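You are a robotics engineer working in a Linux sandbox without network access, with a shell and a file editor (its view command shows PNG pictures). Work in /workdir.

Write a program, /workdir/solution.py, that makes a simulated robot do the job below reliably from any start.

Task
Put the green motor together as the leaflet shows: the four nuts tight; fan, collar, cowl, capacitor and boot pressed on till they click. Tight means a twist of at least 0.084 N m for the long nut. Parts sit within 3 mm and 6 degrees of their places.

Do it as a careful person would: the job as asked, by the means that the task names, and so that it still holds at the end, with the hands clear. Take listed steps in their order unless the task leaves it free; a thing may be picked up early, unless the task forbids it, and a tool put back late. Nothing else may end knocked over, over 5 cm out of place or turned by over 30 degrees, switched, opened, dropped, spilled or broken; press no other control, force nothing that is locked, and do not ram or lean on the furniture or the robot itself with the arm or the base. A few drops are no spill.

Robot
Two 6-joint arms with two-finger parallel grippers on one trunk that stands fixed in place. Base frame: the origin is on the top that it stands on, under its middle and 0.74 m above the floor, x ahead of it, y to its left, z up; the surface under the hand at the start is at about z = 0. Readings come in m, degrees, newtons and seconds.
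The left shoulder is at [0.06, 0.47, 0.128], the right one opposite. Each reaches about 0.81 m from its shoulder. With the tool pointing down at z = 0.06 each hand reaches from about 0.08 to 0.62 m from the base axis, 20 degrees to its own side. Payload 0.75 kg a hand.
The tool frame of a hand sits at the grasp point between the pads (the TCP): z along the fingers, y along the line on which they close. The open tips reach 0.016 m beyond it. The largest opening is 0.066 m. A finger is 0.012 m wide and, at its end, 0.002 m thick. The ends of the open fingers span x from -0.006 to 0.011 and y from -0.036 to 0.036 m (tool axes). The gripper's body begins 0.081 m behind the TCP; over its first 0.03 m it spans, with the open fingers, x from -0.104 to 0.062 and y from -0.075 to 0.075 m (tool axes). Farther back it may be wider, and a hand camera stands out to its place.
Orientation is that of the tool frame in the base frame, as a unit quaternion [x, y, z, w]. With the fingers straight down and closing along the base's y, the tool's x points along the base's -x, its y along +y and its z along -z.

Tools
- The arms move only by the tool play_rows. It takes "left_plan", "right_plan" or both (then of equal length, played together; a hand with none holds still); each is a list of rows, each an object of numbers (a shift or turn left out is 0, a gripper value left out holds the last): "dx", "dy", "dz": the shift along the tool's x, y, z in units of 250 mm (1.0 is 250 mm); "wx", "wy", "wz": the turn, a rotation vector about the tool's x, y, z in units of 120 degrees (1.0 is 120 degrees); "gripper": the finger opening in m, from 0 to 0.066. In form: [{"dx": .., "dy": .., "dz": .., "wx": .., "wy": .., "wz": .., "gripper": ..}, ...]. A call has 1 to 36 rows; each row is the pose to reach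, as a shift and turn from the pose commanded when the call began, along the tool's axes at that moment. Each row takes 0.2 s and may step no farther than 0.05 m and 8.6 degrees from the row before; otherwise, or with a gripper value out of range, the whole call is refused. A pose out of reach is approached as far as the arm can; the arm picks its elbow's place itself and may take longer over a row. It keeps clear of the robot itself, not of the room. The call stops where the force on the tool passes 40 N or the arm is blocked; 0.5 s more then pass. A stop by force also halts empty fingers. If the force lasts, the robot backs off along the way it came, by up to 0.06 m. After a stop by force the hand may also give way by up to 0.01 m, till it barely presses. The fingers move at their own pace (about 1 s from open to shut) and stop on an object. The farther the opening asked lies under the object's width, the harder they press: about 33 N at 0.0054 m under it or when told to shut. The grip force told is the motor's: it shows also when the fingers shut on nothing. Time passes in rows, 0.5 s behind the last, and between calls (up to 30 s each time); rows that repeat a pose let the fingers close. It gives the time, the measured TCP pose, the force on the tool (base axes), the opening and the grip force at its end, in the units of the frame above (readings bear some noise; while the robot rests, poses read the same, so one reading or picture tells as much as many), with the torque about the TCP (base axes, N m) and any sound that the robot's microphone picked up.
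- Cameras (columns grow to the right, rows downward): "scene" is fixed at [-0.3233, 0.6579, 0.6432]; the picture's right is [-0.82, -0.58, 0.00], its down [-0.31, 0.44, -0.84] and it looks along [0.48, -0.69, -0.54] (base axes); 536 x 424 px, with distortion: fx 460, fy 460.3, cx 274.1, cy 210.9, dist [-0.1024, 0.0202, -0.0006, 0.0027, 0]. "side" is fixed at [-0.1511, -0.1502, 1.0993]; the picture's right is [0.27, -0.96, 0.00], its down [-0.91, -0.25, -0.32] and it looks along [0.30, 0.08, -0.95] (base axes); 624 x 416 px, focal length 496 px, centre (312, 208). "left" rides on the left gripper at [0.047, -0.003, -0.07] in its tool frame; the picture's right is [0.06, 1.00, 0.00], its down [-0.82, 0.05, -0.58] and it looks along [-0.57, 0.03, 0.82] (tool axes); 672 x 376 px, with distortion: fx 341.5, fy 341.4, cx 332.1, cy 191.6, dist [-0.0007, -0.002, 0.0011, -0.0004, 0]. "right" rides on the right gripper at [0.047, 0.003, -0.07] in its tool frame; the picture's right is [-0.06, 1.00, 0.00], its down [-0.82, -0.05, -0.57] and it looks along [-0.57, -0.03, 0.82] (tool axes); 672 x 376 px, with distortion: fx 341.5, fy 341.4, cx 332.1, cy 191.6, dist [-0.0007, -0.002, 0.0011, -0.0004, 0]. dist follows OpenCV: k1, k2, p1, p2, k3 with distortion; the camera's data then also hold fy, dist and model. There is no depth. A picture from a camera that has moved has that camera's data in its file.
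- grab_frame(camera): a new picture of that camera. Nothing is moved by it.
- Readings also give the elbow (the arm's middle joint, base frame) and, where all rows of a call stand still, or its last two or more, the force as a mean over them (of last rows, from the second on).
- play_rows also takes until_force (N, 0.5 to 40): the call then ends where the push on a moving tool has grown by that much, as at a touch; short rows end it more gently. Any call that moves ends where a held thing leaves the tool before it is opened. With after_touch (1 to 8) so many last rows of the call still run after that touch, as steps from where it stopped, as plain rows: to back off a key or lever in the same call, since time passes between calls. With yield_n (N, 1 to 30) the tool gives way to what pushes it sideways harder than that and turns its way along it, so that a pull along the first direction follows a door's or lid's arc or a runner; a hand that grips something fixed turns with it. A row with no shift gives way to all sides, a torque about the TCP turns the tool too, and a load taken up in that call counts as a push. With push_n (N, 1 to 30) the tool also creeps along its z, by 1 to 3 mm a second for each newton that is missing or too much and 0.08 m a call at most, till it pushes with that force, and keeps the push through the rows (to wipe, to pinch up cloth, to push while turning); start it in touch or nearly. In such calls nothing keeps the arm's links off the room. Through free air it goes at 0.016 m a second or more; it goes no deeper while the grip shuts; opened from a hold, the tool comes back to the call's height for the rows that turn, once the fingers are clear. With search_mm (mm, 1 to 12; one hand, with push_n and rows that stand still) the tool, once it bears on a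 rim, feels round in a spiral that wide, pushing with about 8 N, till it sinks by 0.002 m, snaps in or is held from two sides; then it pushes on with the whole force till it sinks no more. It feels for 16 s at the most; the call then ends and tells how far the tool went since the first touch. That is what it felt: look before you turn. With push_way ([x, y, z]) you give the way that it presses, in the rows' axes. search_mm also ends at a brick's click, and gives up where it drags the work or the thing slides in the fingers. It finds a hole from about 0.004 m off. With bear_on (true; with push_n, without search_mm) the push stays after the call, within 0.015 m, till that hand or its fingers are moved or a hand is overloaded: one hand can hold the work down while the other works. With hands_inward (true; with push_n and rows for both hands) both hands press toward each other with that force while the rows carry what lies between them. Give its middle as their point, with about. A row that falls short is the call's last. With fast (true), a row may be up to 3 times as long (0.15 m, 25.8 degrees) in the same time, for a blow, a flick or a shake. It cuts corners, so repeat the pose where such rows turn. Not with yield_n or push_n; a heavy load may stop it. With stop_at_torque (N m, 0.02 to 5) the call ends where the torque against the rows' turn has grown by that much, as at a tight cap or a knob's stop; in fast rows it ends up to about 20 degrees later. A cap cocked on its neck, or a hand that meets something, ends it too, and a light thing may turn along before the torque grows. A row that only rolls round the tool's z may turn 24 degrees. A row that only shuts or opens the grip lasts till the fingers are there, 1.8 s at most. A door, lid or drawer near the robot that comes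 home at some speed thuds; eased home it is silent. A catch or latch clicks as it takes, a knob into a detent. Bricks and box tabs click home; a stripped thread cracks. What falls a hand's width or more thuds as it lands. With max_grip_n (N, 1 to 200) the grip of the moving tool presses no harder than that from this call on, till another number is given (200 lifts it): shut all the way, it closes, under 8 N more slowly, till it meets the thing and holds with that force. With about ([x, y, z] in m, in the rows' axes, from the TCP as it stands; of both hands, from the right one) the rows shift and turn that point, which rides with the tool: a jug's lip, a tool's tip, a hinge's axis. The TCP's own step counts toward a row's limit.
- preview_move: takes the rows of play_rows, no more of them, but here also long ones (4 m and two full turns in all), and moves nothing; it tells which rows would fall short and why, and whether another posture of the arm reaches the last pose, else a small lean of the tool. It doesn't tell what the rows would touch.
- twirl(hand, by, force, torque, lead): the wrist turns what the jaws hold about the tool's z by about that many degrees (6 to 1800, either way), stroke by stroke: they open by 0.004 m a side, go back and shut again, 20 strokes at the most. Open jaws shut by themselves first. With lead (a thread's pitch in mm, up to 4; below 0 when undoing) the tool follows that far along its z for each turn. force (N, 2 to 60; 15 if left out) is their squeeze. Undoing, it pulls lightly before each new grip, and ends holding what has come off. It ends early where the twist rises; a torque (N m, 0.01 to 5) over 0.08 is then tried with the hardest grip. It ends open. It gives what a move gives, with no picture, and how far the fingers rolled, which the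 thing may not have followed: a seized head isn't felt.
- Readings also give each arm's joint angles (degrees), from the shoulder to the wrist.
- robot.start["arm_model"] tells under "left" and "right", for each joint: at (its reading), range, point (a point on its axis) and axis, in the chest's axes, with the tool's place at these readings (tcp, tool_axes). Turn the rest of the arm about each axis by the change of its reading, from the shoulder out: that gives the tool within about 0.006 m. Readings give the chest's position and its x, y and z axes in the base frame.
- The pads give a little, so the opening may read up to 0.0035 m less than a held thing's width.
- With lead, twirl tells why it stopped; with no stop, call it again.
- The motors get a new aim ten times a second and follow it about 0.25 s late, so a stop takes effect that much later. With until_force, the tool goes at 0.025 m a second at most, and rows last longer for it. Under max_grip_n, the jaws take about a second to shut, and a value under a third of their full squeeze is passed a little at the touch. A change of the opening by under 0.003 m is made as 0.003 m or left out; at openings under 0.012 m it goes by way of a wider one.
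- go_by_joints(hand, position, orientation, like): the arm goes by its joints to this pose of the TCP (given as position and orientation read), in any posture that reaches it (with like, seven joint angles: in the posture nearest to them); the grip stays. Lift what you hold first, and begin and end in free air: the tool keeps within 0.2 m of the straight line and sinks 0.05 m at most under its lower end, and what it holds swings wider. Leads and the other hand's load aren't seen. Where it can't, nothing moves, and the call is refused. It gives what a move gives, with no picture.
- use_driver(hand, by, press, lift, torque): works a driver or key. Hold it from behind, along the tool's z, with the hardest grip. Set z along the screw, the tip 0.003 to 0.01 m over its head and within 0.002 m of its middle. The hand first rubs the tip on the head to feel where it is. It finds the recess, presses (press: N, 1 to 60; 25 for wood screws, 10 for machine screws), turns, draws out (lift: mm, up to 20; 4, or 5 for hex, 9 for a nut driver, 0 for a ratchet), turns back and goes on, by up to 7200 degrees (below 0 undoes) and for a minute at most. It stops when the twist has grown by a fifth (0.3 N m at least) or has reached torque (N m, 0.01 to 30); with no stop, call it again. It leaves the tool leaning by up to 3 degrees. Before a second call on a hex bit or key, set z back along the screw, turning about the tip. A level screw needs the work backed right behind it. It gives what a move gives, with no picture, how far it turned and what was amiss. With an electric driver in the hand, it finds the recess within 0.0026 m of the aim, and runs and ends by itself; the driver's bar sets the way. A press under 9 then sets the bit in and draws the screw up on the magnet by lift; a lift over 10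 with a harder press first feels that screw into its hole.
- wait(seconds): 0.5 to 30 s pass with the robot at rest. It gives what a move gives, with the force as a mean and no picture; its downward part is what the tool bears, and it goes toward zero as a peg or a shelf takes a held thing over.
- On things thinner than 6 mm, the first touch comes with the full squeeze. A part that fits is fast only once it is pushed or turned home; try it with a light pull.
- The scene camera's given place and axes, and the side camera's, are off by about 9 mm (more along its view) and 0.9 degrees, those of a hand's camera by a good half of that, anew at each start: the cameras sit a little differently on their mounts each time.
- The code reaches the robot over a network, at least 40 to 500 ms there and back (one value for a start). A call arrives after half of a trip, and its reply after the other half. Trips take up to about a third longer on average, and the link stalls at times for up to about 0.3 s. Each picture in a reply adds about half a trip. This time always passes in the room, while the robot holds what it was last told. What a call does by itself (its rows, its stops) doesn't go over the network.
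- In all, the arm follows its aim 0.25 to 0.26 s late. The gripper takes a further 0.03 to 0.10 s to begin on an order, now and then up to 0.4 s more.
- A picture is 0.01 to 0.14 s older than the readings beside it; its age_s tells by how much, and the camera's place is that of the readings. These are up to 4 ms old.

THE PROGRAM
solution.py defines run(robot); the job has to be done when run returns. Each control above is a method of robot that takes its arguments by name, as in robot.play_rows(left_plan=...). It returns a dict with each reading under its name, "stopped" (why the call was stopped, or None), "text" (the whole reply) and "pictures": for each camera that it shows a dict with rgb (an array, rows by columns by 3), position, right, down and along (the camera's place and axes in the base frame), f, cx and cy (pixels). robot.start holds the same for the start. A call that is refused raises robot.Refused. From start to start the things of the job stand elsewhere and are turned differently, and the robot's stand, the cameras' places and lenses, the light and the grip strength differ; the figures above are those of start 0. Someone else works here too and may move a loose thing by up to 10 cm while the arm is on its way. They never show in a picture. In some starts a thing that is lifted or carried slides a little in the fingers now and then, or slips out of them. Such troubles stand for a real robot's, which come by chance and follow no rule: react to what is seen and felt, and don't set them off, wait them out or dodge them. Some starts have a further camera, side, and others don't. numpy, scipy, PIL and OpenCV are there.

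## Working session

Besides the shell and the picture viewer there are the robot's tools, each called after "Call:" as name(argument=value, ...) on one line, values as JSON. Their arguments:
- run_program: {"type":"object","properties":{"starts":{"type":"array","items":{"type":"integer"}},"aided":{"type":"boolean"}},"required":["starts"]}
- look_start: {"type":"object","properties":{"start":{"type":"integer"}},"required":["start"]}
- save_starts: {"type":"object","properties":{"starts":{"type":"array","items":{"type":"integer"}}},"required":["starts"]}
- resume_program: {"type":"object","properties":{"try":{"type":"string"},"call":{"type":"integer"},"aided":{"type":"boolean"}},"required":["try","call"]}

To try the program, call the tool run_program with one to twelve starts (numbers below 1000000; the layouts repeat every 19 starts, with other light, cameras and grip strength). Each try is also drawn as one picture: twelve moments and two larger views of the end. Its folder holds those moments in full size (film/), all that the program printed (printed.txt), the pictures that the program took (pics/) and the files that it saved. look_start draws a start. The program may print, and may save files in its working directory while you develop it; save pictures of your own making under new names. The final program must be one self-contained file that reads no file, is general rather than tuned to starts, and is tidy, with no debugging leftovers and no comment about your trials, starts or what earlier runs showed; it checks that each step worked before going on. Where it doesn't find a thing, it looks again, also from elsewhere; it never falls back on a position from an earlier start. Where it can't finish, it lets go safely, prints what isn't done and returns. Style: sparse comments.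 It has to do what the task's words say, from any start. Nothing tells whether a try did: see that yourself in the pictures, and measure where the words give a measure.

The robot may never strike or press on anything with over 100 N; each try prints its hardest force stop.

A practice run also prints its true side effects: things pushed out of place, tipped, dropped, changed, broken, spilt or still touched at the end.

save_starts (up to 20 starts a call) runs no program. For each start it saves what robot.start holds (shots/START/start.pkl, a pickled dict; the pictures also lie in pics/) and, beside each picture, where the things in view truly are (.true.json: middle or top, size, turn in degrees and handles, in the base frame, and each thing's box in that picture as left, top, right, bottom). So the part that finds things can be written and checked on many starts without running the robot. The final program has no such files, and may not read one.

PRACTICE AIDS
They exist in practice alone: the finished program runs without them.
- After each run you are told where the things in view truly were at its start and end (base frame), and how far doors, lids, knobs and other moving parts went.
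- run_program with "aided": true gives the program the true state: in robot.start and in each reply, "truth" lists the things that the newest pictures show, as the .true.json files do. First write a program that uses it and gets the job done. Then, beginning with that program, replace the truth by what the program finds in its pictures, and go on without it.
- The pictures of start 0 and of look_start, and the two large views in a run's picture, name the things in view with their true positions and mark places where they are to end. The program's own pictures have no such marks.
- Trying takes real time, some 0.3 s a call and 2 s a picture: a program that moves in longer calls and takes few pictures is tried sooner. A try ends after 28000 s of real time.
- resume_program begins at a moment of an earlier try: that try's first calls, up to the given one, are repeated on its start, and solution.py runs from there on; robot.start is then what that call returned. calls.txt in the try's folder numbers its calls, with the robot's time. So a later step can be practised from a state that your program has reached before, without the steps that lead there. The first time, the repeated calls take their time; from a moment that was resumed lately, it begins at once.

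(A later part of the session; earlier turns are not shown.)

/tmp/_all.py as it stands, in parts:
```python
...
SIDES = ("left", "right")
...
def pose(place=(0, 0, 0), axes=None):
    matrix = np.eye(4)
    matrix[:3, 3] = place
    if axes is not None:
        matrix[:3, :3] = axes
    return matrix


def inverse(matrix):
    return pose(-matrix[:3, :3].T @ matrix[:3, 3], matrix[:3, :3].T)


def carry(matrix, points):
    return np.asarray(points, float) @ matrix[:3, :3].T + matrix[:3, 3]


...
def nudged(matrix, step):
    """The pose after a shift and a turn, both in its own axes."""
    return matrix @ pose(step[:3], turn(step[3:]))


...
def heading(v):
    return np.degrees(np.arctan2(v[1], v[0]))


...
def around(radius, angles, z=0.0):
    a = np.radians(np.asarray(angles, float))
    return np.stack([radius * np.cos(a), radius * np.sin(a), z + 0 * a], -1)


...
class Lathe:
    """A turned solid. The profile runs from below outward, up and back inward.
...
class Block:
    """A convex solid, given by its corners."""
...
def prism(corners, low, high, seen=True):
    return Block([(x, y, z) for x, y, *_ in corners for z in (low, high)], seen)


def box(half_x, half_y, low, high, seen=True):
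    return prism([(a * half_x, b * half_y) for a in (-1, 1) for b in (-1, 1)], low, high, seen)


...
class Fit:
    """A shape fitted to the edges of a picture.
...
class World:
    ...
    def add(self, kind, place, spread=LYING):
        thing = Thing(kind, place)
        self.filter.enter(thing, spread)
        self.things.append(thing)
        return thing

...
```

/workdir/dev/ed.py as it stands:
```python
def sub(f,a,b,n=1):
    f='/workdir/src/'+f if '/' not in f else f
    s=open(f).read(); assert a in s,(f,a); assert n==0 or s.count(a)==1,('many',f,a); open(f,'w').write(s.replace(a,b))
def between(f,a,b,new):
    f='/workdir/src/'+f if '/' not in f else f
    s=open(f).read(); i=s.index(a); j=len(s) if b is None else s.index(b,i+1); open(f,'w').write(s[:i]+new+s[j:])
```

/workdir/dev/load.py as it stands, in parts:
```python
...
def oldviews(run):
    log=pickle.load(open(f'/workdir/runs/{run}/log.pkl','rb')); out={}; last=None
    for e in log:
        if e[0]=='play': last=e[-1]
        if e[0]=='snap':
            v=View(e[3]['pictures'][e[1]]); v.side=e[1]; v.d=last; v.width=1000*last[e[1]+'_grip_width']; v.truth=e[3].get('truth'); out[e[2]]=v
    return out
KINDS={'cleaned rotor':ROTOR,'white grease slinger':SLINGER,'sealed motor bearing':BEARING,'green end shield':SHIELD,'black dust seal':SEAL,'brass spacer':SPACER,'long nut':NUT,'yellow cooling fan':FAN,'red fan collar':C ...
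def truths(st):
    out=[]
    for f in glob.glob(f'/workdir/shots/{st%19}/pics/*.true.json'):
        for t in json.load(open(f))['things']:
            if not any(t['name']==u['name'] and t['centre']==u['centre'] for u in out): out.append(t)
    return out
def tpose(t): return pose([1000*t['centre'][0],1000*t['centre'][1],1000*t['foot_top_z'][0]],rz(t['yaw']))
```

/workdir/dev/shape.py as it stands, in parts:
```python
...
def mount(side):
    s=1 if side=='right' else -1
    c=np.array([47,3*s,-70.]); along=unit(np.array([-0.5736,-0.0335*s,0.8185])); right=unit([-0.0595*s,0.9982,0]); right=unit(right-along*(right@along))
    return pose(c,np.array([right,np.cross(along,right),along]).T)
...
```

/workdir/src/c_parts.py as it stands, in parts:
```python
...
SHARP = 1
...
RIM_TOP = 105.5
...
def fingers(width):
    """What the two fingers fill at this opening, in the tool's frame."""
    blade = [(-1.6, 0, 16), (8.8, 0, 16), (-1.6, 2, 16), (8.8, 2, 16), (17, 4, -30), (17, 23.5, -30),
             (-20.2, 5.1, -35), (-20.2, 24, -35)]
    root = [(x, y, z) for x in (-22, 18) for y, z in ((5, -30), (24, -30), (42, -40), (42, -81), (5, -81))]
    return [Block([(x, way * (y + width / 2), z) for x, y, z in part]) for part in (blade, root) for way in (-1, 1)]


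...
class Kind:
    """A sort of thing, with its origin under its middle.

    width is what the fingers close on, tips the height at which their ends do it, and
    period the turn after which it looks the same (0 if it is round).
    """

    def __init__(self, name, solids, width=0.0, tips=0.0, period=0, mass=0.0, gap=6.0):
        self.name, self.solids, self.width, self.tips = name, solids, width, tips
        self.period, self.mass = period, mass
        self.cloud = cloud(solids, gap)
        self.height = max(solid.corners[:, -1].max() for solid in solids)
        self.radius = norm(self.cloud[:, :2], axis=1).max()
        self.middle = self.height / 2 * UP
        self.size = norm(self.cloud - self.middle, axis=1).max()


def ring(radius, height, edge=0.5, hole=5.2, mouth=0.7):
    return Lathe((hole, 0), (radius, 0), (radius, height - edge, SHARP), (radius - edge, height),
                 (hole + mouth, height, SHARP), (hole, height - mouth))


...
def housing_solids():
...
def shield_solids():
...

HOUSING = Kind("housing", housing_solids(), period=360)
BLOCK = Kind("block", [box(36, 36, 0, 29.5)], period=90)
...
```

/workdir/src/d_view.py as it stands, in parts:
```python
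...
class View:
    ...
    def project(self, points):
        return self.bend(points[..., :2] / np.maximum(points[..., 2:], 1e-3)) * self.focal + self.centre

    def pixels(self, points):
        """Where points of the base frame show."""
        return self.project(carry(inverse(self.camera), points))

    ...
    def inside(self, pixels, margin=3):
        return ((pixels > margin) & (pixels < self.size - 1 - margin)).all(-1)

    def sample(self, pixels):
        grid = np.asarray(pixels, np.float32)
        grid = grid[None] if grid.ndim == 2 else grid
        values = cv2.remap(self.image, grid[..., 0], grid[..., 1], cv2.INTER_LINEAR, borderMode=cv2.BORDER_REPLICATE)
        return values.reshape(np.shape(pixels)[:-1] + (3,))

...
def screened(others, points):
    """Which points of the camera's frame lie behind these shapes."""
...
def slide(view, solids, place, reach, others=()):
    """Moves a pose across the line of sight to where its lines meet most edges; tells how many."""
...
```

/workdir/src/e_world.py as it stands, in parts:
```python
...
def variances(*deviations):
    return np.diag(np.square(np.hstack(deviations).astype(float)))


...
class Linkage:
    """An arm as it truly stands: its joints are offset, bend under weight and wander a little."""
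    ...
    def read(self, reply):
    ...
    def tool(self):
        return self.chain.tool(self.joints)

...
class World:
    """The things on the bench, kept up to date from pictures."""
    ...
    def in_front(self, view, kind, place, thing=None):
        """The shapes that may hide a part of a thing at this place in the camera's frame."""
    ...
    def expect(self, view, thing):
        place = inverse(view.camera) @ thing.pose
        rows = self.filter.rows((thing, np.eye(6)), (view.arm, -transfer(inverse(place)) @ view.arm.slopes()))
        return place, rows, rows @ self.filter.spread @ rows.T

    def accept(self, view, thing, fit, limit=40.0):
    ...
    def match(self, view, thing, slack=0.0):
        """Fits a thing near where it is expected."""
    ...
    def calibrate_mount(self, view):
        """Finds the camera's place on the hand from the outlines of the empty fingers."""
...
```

View /workdir/v/a.png

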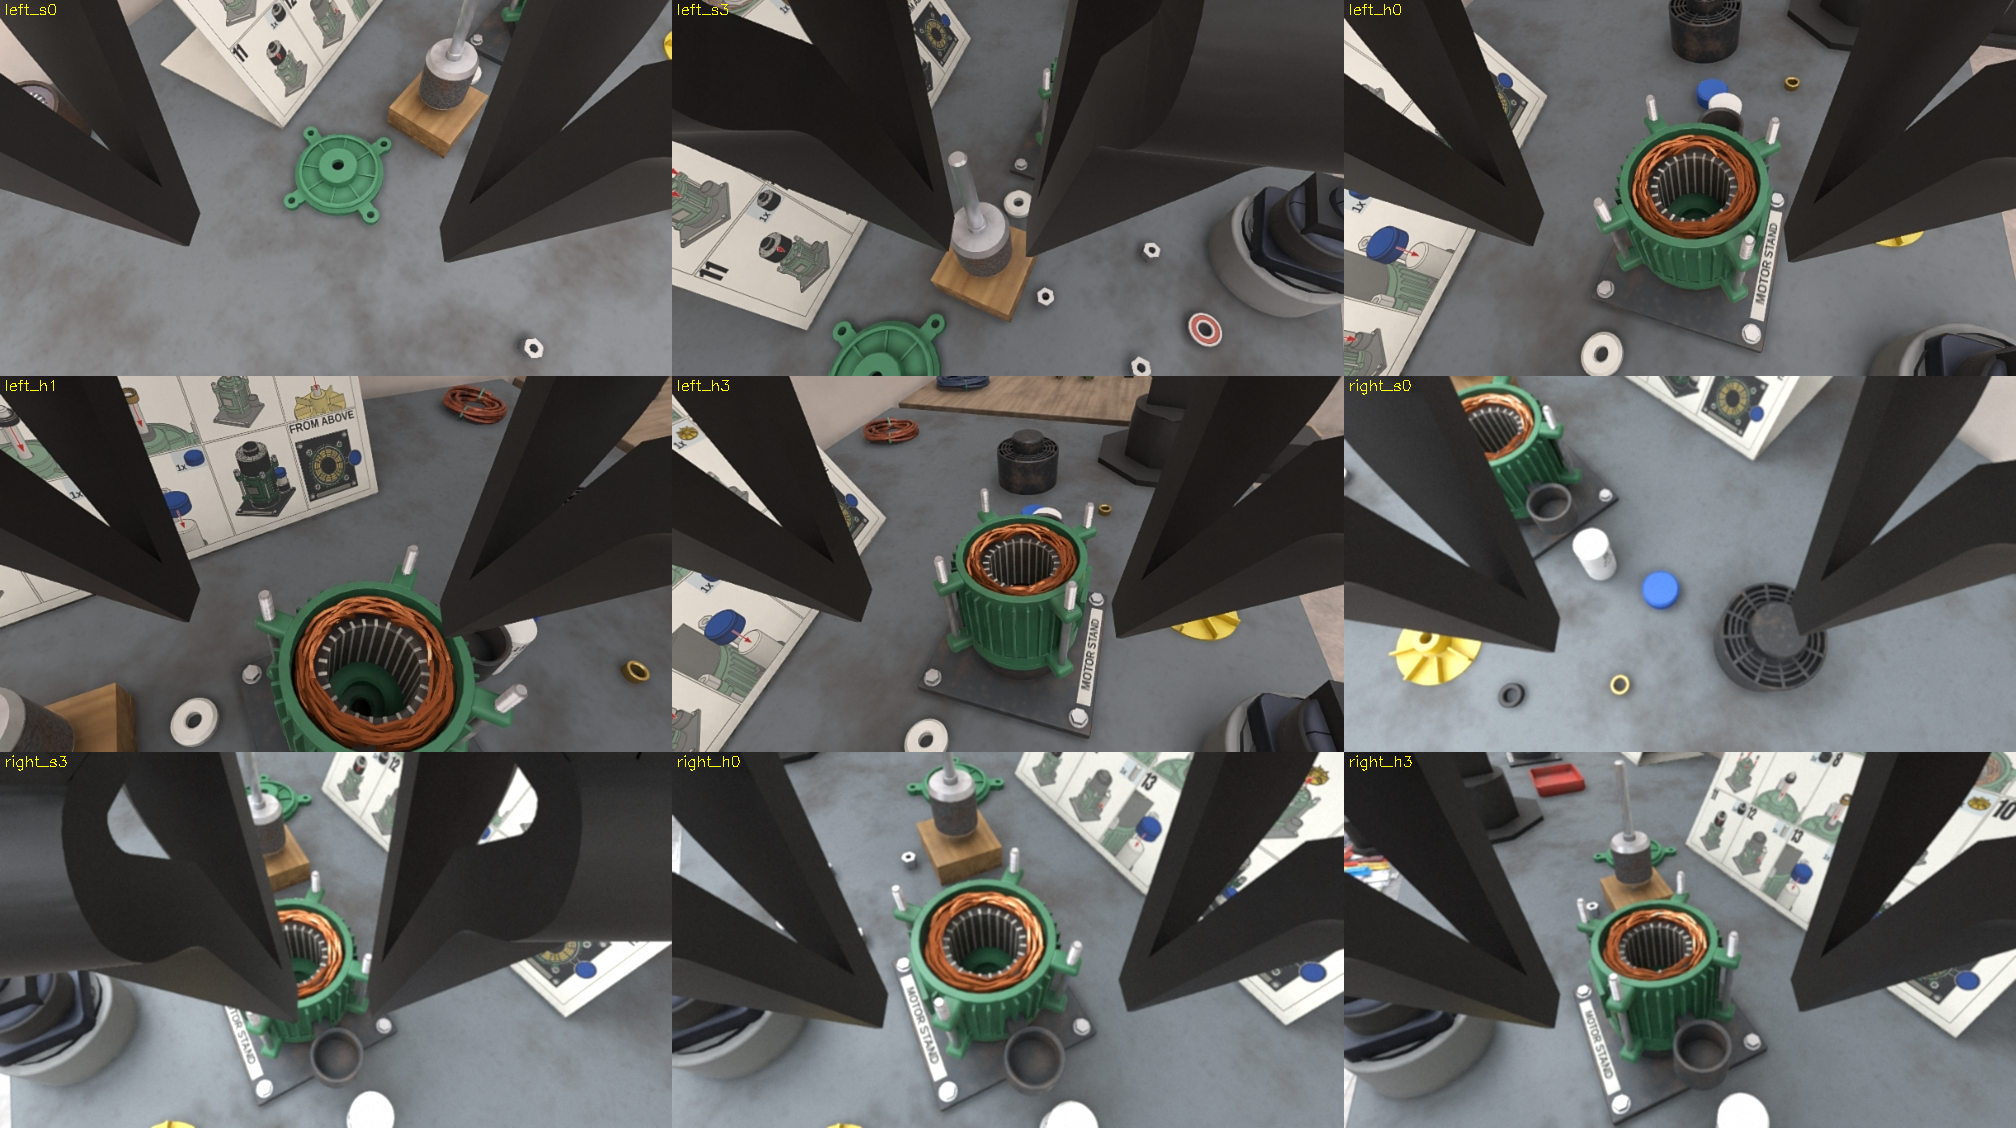

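```bash
cd /workdir; python3 - <<'EOF'
exec(open('dev/ed.py').read())
sub('c_parts.py','''    width is what the fingers close on, tips the height at which their ends do it, and
    period the turn after which it looks the same (0 if it is round).
    """

    def __init__(self, name, solids, width=0.0, tips=0.0, period=0, mass=0.0, gap=6.0):
        self.name, self.solids, self.width, self.tips = name, solids, width, tips
''','''    paint lists coloured bands as (colour, inner radius, outer radius, height); width is what the
    fingers close on, tips the height at which their ends do it, and period the turn after which
    it looks the same (0 if it is round).
    """

    def __init__(self, name, solids, paint, width=0.0, tips=0.0, period=0, mass=0.0, gap=6.0):
        self.name, self.solids, self.paint, self.width, self.tips = name, solids, paint, width, tips
''')
between('c_parts.py','HOUSING = Kind',None,'''HOUSING = Kind("housing", housing_solids(), [("copper", 29, 36, 104), ("green", 41.5, 44, RIM_TOP)], period=360)
BLOCK = Kind("block", [box(36, 36, 0, 29.5)], [("wood", 16, 33, 29.5)], period=90)
LEAFLET = Kind("leaflet", [Block([(x, y, z) for y in (-210, 210) for x, z in ((0, 0), (135, 265), (138, 263), (3, 0))]),
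                           prism([(3, -210), (3, 210), (193, -210), (193, 210)], 0, 2)], [], gap=14)
ROTOR = Kind("rotor", [Lathe((0, 0), (5, 0), (5, 21), (13, 21), (13, 29), (7, 29), (7, 31), (19.7, 31),
                             (22.5, 36.5, SHARP), (22.5, 78.5, SHARP), (19.7, 84.3, SHARP), (7, 84.3),
                             (7, 91.5, SHARP), (5, 91.5), (5, 164), (4, 165), (0, 165))],
             [("grey", 9, 18, 84.3)], 10, 115, mass=0.5)
SLINGER = Kind("slinger", [ring(15, 8)], [("white", 7, 13.5, 8)], 30, 2)
BEARING = Kind("bearing", [Lathe((5.1, 0), (13, 0), (13, 8, SHARP), (10.8, 8, SHARP), (7.3, 8, SHARP),
                                 (5.1, 8, SHARP))], [("pink", 8.3, 9.8, 8), ("grey", 11.8, 12.2, 8)], 26, 2)
SHIELD = Kind("end shield", shield_solids(), [("green", 8, 17, 24), ("green", 21, 35, 9)], 37.5, 15, period=90, mass=0.1)
NUT = Kind("nut", [prism(around(7.5, range(30, 390, 60)), 0, 14),
                   Lathe((3, 0), (3.5, 0), (3.5, 13.99), (3, 14.2, SHARP))], [("steel", 4.2, 5.6, 14)], 13, 6.5, period=60)
SEAL = Kind("dust seal", [ring(10, 8, 0.8)], [("black", 6.5, 8.8, 8)], 20, 2)
SPACER = Kind("spacer", [ring(8, 8, 0.4)], [("brass", 5.8, 7.4, 8)], 16, 2)
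FAN = Kind("fan", [Lathe((5.2, 0), (37, 0), (37, 2.4), (10.8, 2.4), (10.8, 22, SHARP), (5.2, 22, SHARP))],
           [("yellow", 13, 34, 2.4)], 21.6, 13)
COLLAR = Kind("collar", [ring(8.5, 9, 0.5)], [("red", 6, 7.8, 9)], 17, 2.5)
COWL = Kind("cowl", [Lathe((42.5, 0), (44, 0), (44, 49.2, SHARP), (42.8, 50.3), (41.5, 50.3, SHARP), (41.5, 48.3)),
                     Lathe((0, 48), (21.6, 48), (21.6, 66.6, SHARP), (19.7, 68.5), (0, 68.5)),
                     Lathe((0, 47), (42, 47), (42, 49), (0, 49), seen=False)],
            [("black", 23, 41, 49.5)], 43, 57, mass=0.08)
CAPACITOR = Kind("capacitor", [Lathe((0, 0), (15, 0), (15, 54.3, SHARP), (13.3, 56), (0, 56))],
                 [("white", 0, 12, 56)], 30, 42, mass=0.05)
BOOT = Kind("boot", [Lathe((0, 0), (18, 0), (18, 13.3, SHARP), (16.3, 15), (0, 15))], [("blue", 0, 15, 15)], 36, 5)
''')
EOF
cat > dev/s5.py <<'EOF'
exec(open('/workdir/dev/load.py').read())
# truth-seeded filter run; prints colours of the paint bands
res={}
for st in (0,2,7):
    V=oldviews(f'005_start{st}'); d=pickle.load(open(f'shots/{st}/start.pkl','rb')); W=World(); A={s:Linkage(s,d,W.filter) for s in SIDES}
    T=truths(st); r=[t for t in T if 'rotor' in t['name']][0]; H=None
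    for s in ('right','left'):
        for n in ('h0','h3','h1','h2','s0','s1','s2','s3','s4'):
            v=V[f'{s}_{n}']; a=A[s]; a.read(v.d); v.arm=a
            if n=='h0': a.mount=inverse(a.chain.tool(a.q))@v.told
            v.camera=a.camera; W.calibrate_mount(v) if n in('h0','h3') else 0; v.camera=a.camera; v.screens=[(fingers(a.width),inverse(a.mount))]
            if H is None: H=W.add(HOUSING,pose(tpose(r)[:3,3]*[1,1,0]-[40,175,0]),variances(10,10,.1,.1,.1,3)); B=W.add(BLOCK,pose(tpose(r)[:3,3]*[1,1,0]),variances(10,10,.1,.1,.1,3)); H.state=B.state='fixed'
            t0=time.time(); o=''
            if n=='h0':
                rng=np.random.default_rng(0); place,rows,S=W.expect(v,H); oth=W.in_front(v,HOUSING,place,H); rim=HOUSING.solids[:3]
                G=sorted([slide(v,rim,nudged(place,x),40,oth) for x in rng.multivariate_normal(np.zeros(6),S,30)],key=lambda g:-g[0])
                F=[Fit(v,HOUSING.solids,place,S,6,oth,g[1]) for g in G[:6]]; f=max(F,key=lambda f:f.score); W.accept(v,H,f); o+=str([round(f.score,2) for f in F])
            if n=='s0' and s=='right':
                for t in T:
                    if t['name'] in KINDS: W.add(KINDS[t['name']],tpose(t),variances(3,3,.1,.1,.1,3)).true=tpose(t)
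            for t in W.things:
                if not v.inside(v.pixels(t.middle),-20) or carry(inverse(v.camera),t.middle)[2]<20: continue
                f=W.match(v,t)
                if f.count<20 or f.share<0.3: continue
                ok=f.score>0.5 and W.accept(v,t,f); o+=f' {t.kind.name[:4]}:{f.score:.2f}'+(f'/{f.surprise:.0f}' if f.score>0.5 else '')
                if ok:
                    for c,r0,r1,z in t.kind.paint:
                        p=carry(f.place,np.vstack([around(x,range(0,360,20),z) for x in np.linspace(r0,r1,3)])); p=p[~screened(f.others,p)&v.inside(v.project(p))]
                        tab=np.median(v.image[10:120,100:570].reshape(-1,3),0)
                        if len(p)>5: x=np.median(v.sample(v.project(p)),0)/tab*[.95,1,1.04]; h=cv2.cvtColor(x.astype(np.float32)[None,None],cv2.COLOR_RGB2HSV)[0,0]; res.setdefault((t.kind.name,c),[]).append(h)
            print(st,s,n,o,f'{time.time()-t0:.1f}s')
    for s in A: print(s,A[s].errors,A[s].mount[:3,3])
    print(H.pose[:3,3],heading(H.pose[:,0]),[(t.kind.name[:4],(t.pose-t.true)[:2,3].round(1).tolist()) for t in W.things[2:]])
for k,x in res.items(): x=np.array(x); print(k,len(x),x.min(0),np.median(x,0),x.max(0))
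EOF
python3 dev/s5.py
```

```text
0 right h0 [0.42, 0.35, 0.33, 0.38, 0.29, 0.26] hous:0.40 bloc:0.65/20 0.7s
0 right h3  hous:0.80/16 bloc:0.54/27 0.1s
0 right h1  hous:0.38 bloc:0.88/3 0.1s
0 right h2  hous:0.72/17 bloc:0.55/14 0.1s
0 right s0  dust:0.44 cowl:0.75/8 capa:0.90/3 boot:0.84/1 0.2s
0 right s1  hous:0.78/5 bear:0.37 dust:0.77/0 spac:0.75/0 fan:0.92/2 coll:0.80/2 cowl:0.71/10 boot:0.71/5 0.2s
0 right s2  hous:0.74/4 dust:0.82/1 fan:0.92/1 capa:0.95/0 0.1s
0 right s3  hous:0.77/6 end :0.73/1 capa:0.96/4 0.2s
0 right s4  roto:0.45 dust:0.81/0 spac:0.79/0 fan:0.91/1 capa:0.96/1 0.2s
0 left h0 [0.26, 0.43, 0.5, 0.37, 0.35, 0.27] hous:0.50 fan:0.62/10 coll:0.73/14 cowl:0.61/26 capa:0.91/4 boot:0.97/8 0.8s
0 left h3  hous:0.82/9 fan:0.77/0 coll:0.70/1 cowl:0.85/14 capa:0.87/0 boot:0.91/1 0.1s
0 left h1  hous:0.78/4 bloc:0.29 fan:0.87/15 cowl:0.87/4 capa:0.90/3 boot:0.97/0 0.1s
0 left h2  hous:0.79/2 dust:0.80/4 spac:0.82/0 nut:0.29 fan:0.89/4 coll:0.80/1 cowl:0.84/0 capa:0.94/4 boot:0.97/0 0.1s
0 left s0  hous:0.84/4 bloc:0.56/1 roto:0.85/3 bear:0.88/1 end :0.84/9 nut:0.43 nut:0.36 0.2s
0 left s1  slin:0.71/2 bear:0.76/1 end :0.89/6 nut:0.80/2 nut:0.78/1 nut:0.28 nut:0.74/1 0.2s
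0 left s2  bloc:0.87/17 roto:0.32 bear:0.82/21 spac:0.85/7 nut:0.75/0 0.1s
0 left s3  hous:0.82/4 bloc:0.95/31 roto:0.44 slin:0.42 bear:0.91/10 cowl:0.86/2 capa:0.91/1 0.1s
0 left s4  bloc:0.92/2 roto:0.83/30 slin:0.61/29 bear:0.91/2 nut:0.77/17 0.1s
left [-1.   -0.44  0.05  4.02 -0.83 -1.34  0.    0.04 -0.01 -0.01  0.02  0.    0.   -0.05  0.01  0.05  0.12  0.01] [ 44.47   5.68 -62.98]
right [ 0.53  0.05 -0.32 -2.11 -0.34 -0.51  0.   -0.02  0.01  0.    0.05  0.    0.01  0.02 -0.   -0.07 -0.04 -0.04] [ 48.63   1.23 -65.48]
[142.43 -22.64   0.01] -0.3646848348049225 [('roto', [3.1, -2.7]), ('slin', [1.8, -1.0]), ('bear', [2.0, -1.4]), ('end ', [3.6, -1.6]), ('dust', [-0.4, -1.7]), ('spac', [-1.1, -1.1]), ('nut', [3.0, -1.4]), ('nut', [3.1, -1.0]), ('nut', [0.7, 0.3]), ('nut', [3.5, -0.5]), ('fan', [0.3, -2.6]), ('coll', [-1.0, -3.6]), ('cowl', [0.4, -3.5]), ('capa', [1.2, -3.0]), ('boot', [-0.6, -2.4])]
2 right h0 [0.72, 0.41, 0.31, 0.21, 0.2, 0.24] hous:0.72/0 bloc:0.82/1 0.6s
2 right h3  hous:0.80/1 bloc:0.77/2 0.1s
2 right h1  hous:0.85/1 bloc:0.92/1 0.1s
2 right h2  hous:0.68/4 bloc:0.92/4 0.1s
2 right s0  hous:0.87/5 dust:0.81/1 spac:0.89/1 fan:0.89/1 coll:0.72/1 cowl:0.79/0 capa:0.92/0 boot:0.97/0 0.2s
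2 right s1  slin:0.82/3 spac:0.88/1 fan:0.87/21 coll:0.66/17 boot:0.96/1 0.1s
2 right s2  bear:0.90/0 spac:0.84/3 fan:0.93/4 capa:0.95/1 0.1s
2 right s3  hous:0.82/2 roto:0.76/4 fan:0.93/0 capa:0.96/1 0.1s
2 right s4  end :0.50 spac:0.90/1 fan:0.93/6 capa:0.94/0 0.2s
2 left h0 [0.74, 0.32, 0.36, 0.23, 0.26, 0.74] hous:0.75/0 slin:0.33 dust:0.82/6 fan:0.76/2 coll:0.85/9 cowl:0.93/0 capa:0.91/0 boot:0.97/1 0.8s
2 left h3  hous:0.78/3 slin:0.39 dust:0.78/0 fan:0.82/2 coll:0.77/0 cowl:0.82/1 capa:0.85/0 boot:0.96/0 0.1s
2 left h1  hous:0.76/1 bloc:0.92/1 dust:0.70/0 fan:0.82/0 cowl:0.80/0 0.1s
2 left h2  hous:0.75/1 slin:0.33 dust:0.74/2 spac:0.76/2 fan:0.82/3 coll:0.87/2 capa:0.94/1 boot:0.96/0 0.1s
2 left s0  bloc:0.88/8 roto:0.82/11 end :0.83/3 nut:0.79/2 nut:0.46 nut:0.53/5 0.2s
2 left s1  slin:0.77/7 bear:0.79/1 end :0.35 nut:0.21 nut:0.74/1 nut:0.83/1 nut:0.17 0.1s
2 left s2  bloc:0.81/5 roto:0.81/5 nut:0.69/4 nut:0.33 0.1s
2 left s3  hous:0.81/2 bloc:0.94/1 roto:0.72/0 slin:0.55/24 bear:0.88/2 0.1s
2 left s4  bloc:0.87/1 roto:0.76/1 bear:0.85/3 nut:0.79/1 nut:0.77/17 0.1s
left [-0.32 -0.53  0.21 -0.35  0.83  1.79  0.    0.05  0.01  0.   -0.17 -0.   -0.05  0.07  0.03  0.07 -0.01  0.13] [ 44.14  -1.02 -66.26]
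right [-0.35 -0.7   0.1   1.86 -0.75  2.39  0.    0.04 -0.   -0.01 -0.04  0.   -0.05  0.04 -0.01  0.05  0.02  0.16] [ 47.43   2.23 -74.25]
[190.5  -18.76  -0.  ] 0.1179203362459191 [('roto', [-0.5, 1.5]), ('slin', [-1.5, 0.1]), ('bear', [-1.4, 1.0]), ('end ', [-1.7, 2.6]), ('dust', [0.4, 0.8]), ('spac', [-0.2, 1.4]), ('nut', [-1.1, 1.5]), ('nut', [-2.4, 1.1]), ('nut', [-2.2, 1.3]), ('nut', [-0.4, 5.4]), ('fan', [-0.4, 0.8]), ('coll', [0.2, 0.8]), ('cowl', [0.4, 1.3]), ('capa', [-0.0, 1.0]), ('boot', [0.4, 0.3])]
7 right h0 [0.5, 0.34, 0.31, 0.7, 0.3, 0.38] hous:0.69/0 bloc:0.77/1 0.7s
7 right h3  hous:0.79/3 bloc:0.76/4 0.1s
7 right h1  hous:0.79/7 bloc:0.82/1 0.1s
7 right h2  hous:0.68/4 bloc:0.93/6 0.1s
7 right s0  hous:0.86/2 dust:0.85/0 spac:0.83/0 fan:0.85/1 cowl:0.74/1 capa:0.94/1 boot:0.82/0 0.2s
7 right s1  hous:0.78/5 dust:0.79/9 spac:0.77/10 nut:0.89/1 fan:0.91/1 coll:0.85/3 cowl:0.65/13 0.1s
7 right s2  bear:0.36 dust:0.79/1 nut:0.24 nut:0.78/2 fan:0.93/5 capa:0.93/1 0.1s
7 right s3  hous:0.75/4 bloc:0.88/1 roto:0.70/4 end :0.80/1 capa:0.95/0 0.2s
7 right s4  bloc:0.65/1 roto:0.39 fan:0.91/3 capa:0.93/1 boot:0.94/1 0.1s
7 left h0 [0.37, 0.33, 0.39, 0.46, 0.47, 0.38] hous:0.70/15 slin:0.56/3 spac:0.15 cowl:0.39 capa:0.82/28 boot:0.90/21 0.8s
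7 left h3  hous:0.79/2 slin:0.62/11 spac:0.77/2 cowl:0.87/2 0.1s
7 left h1  hous:0.74/9 slin:0.61/0 spac:0.76/1 capa:0.90/2 0.1s
7 left h2  hous:0.77/3 dust:0.80/1 spac:0.86/3 fan:0.89/2 coll:0.79/1 capa:0.80/1 boot:0.90/4 0.2s
7 left s0  bloc:0.86/22 roto:0.78/17 end :0.84/1 nut:0.86/2 0.1s
7 left s1  bloc:0.83/8 slin:0.89/35 bear:0.83/2 end :0.88/3 nut:0.81/1 nut:0.78/1 nut:0.73/5 nut:0.74/2 0.1s
7 left s2  bloc:0.92/0 roto:0.77/2 bear:0.89/7 end :0.89/2 nut:0.80/0 nut:0.74/1 nut:0.80/0 0.1s
7 left s3  bloc:0.87/0 roto:0.78/2 slin:0.70/2 bear:0.77/11 end :0.81/1 nut:0.77/4 nut:0.85/6 nut:0.76/3 0.2s
7 left s4  bloc:0.88/1 bear:0.77/1 end :0.88/0 nut:0.83/2 0.1s
left [ 0.55  0.3  -0.42 -2.51  1.25  0.6   0.    0.01 -0.    0.   -0.1  -0.   -0.01  0.    0.03 -0.02  0.06  0.04] [ 43.97  -8.44 -66.32]
right [-0.13  0.65 -0.31 -0.89  1.55  4.03  0.    0.01 -0.    0.   -0.14  0.   -0.   -0.01  0.04 -0.03  0.12 -0.02] [ 42.58   0.86 -72.46]
[188.51 -69.11  -0.17] -0.02612215115078325 [('roto', [-1.7, 0.7]), ('slin', [-3.1, 0.7]), ('bear', [-3.8, -0.4]), ('end ', [-2.4, 1.7]), ('dust', [-3.5, 0.4]), ('spac', [-3.0, 0.6]), ('nut', [-2.5, 1.0]), ('nut', [-2.9, 1.0]), ('nut', [-3.6, 0.9]), ('nut', [-3.0, 2.3]), ('fan', [-3.7, 1.0]), ('coll', [-4.6, 0.3]), ('cowl', [-2.9, -0.3]), ('capa', [-2.6, 0.6]), ('boot', [-3.4, 0.3])]
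('block', 'wood') 25 [22.23  0.33  0.91] [30.46  0.43  1.17] [34.14  0.48  1.41]
('housing', 'copper') 30 [18.28  0.5   0.95] [21.86  0.63  1.31] [29.35  0.67  1.53]
('housing', 'green') 31 [139.37   0.26   1.06] [147.34   0.36   1.34] [170.7    0.45   1.62]
('cowl', 'black') 14 [211.35   0.04   0.37] [228.92   0.06   0.47] [261.3    0.25   0.66]
('capacitor', 'white') 22 [194.48   0.01   1.68] [217.31   0.08   2.17] [311.62   0.18   3.01]
('boot', 'blue') 15 [219.02   0.48   1.69] [220.59   0.67   1.98] [223.03   0.71   2.46]
('dust seal', 'black') 13 [219.33   0.03   0.61] [229.59   0.06   0.75] [247.55   0.25   1.05]
('spacer', 'brass') 14 [36.01  0.12  1.12] [47.69  0.3   1.43] [59.9   0.39  1.77]
('fan', 'yellow') 21 [46.67  0.44  1.51] [48.68  0.6   1.77] [59.    0.72  2.24]
('collar', 'red') 11 [0.61 0.41 1.52] [3.14 0.49 1.59] [359.85   0.59   1.85]
('end shield', 'green') 20 [144.92   0.36   0.95] [147.15   0.42   1.12] [150.13   0.47   1.32]
('rotor', 'grey') 11 [217.4    0.01   1.35] [248.04   0.05   1.47] [296.27   0.08   1.6 ]
('bearing', 'pink') 13 [1.41 0.23 1.34] [3.08 0.3  1.48] [359.04   0.38   1.79]
('bearing', 'grey') 13 [0.93 0.03 1.21] [312.86   0.1    1.56] [358.92   0.24   1.84]
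('slinger', 'white') 10 [54.37  0.01  1.59] [203.61   0.04   2.03] [246.36   0.13   2.84]
('nut', 'steel') 26 [197.73   0.01   0.79] [222.19   0.05   1.71] [270.79   0.12   2.27]
```

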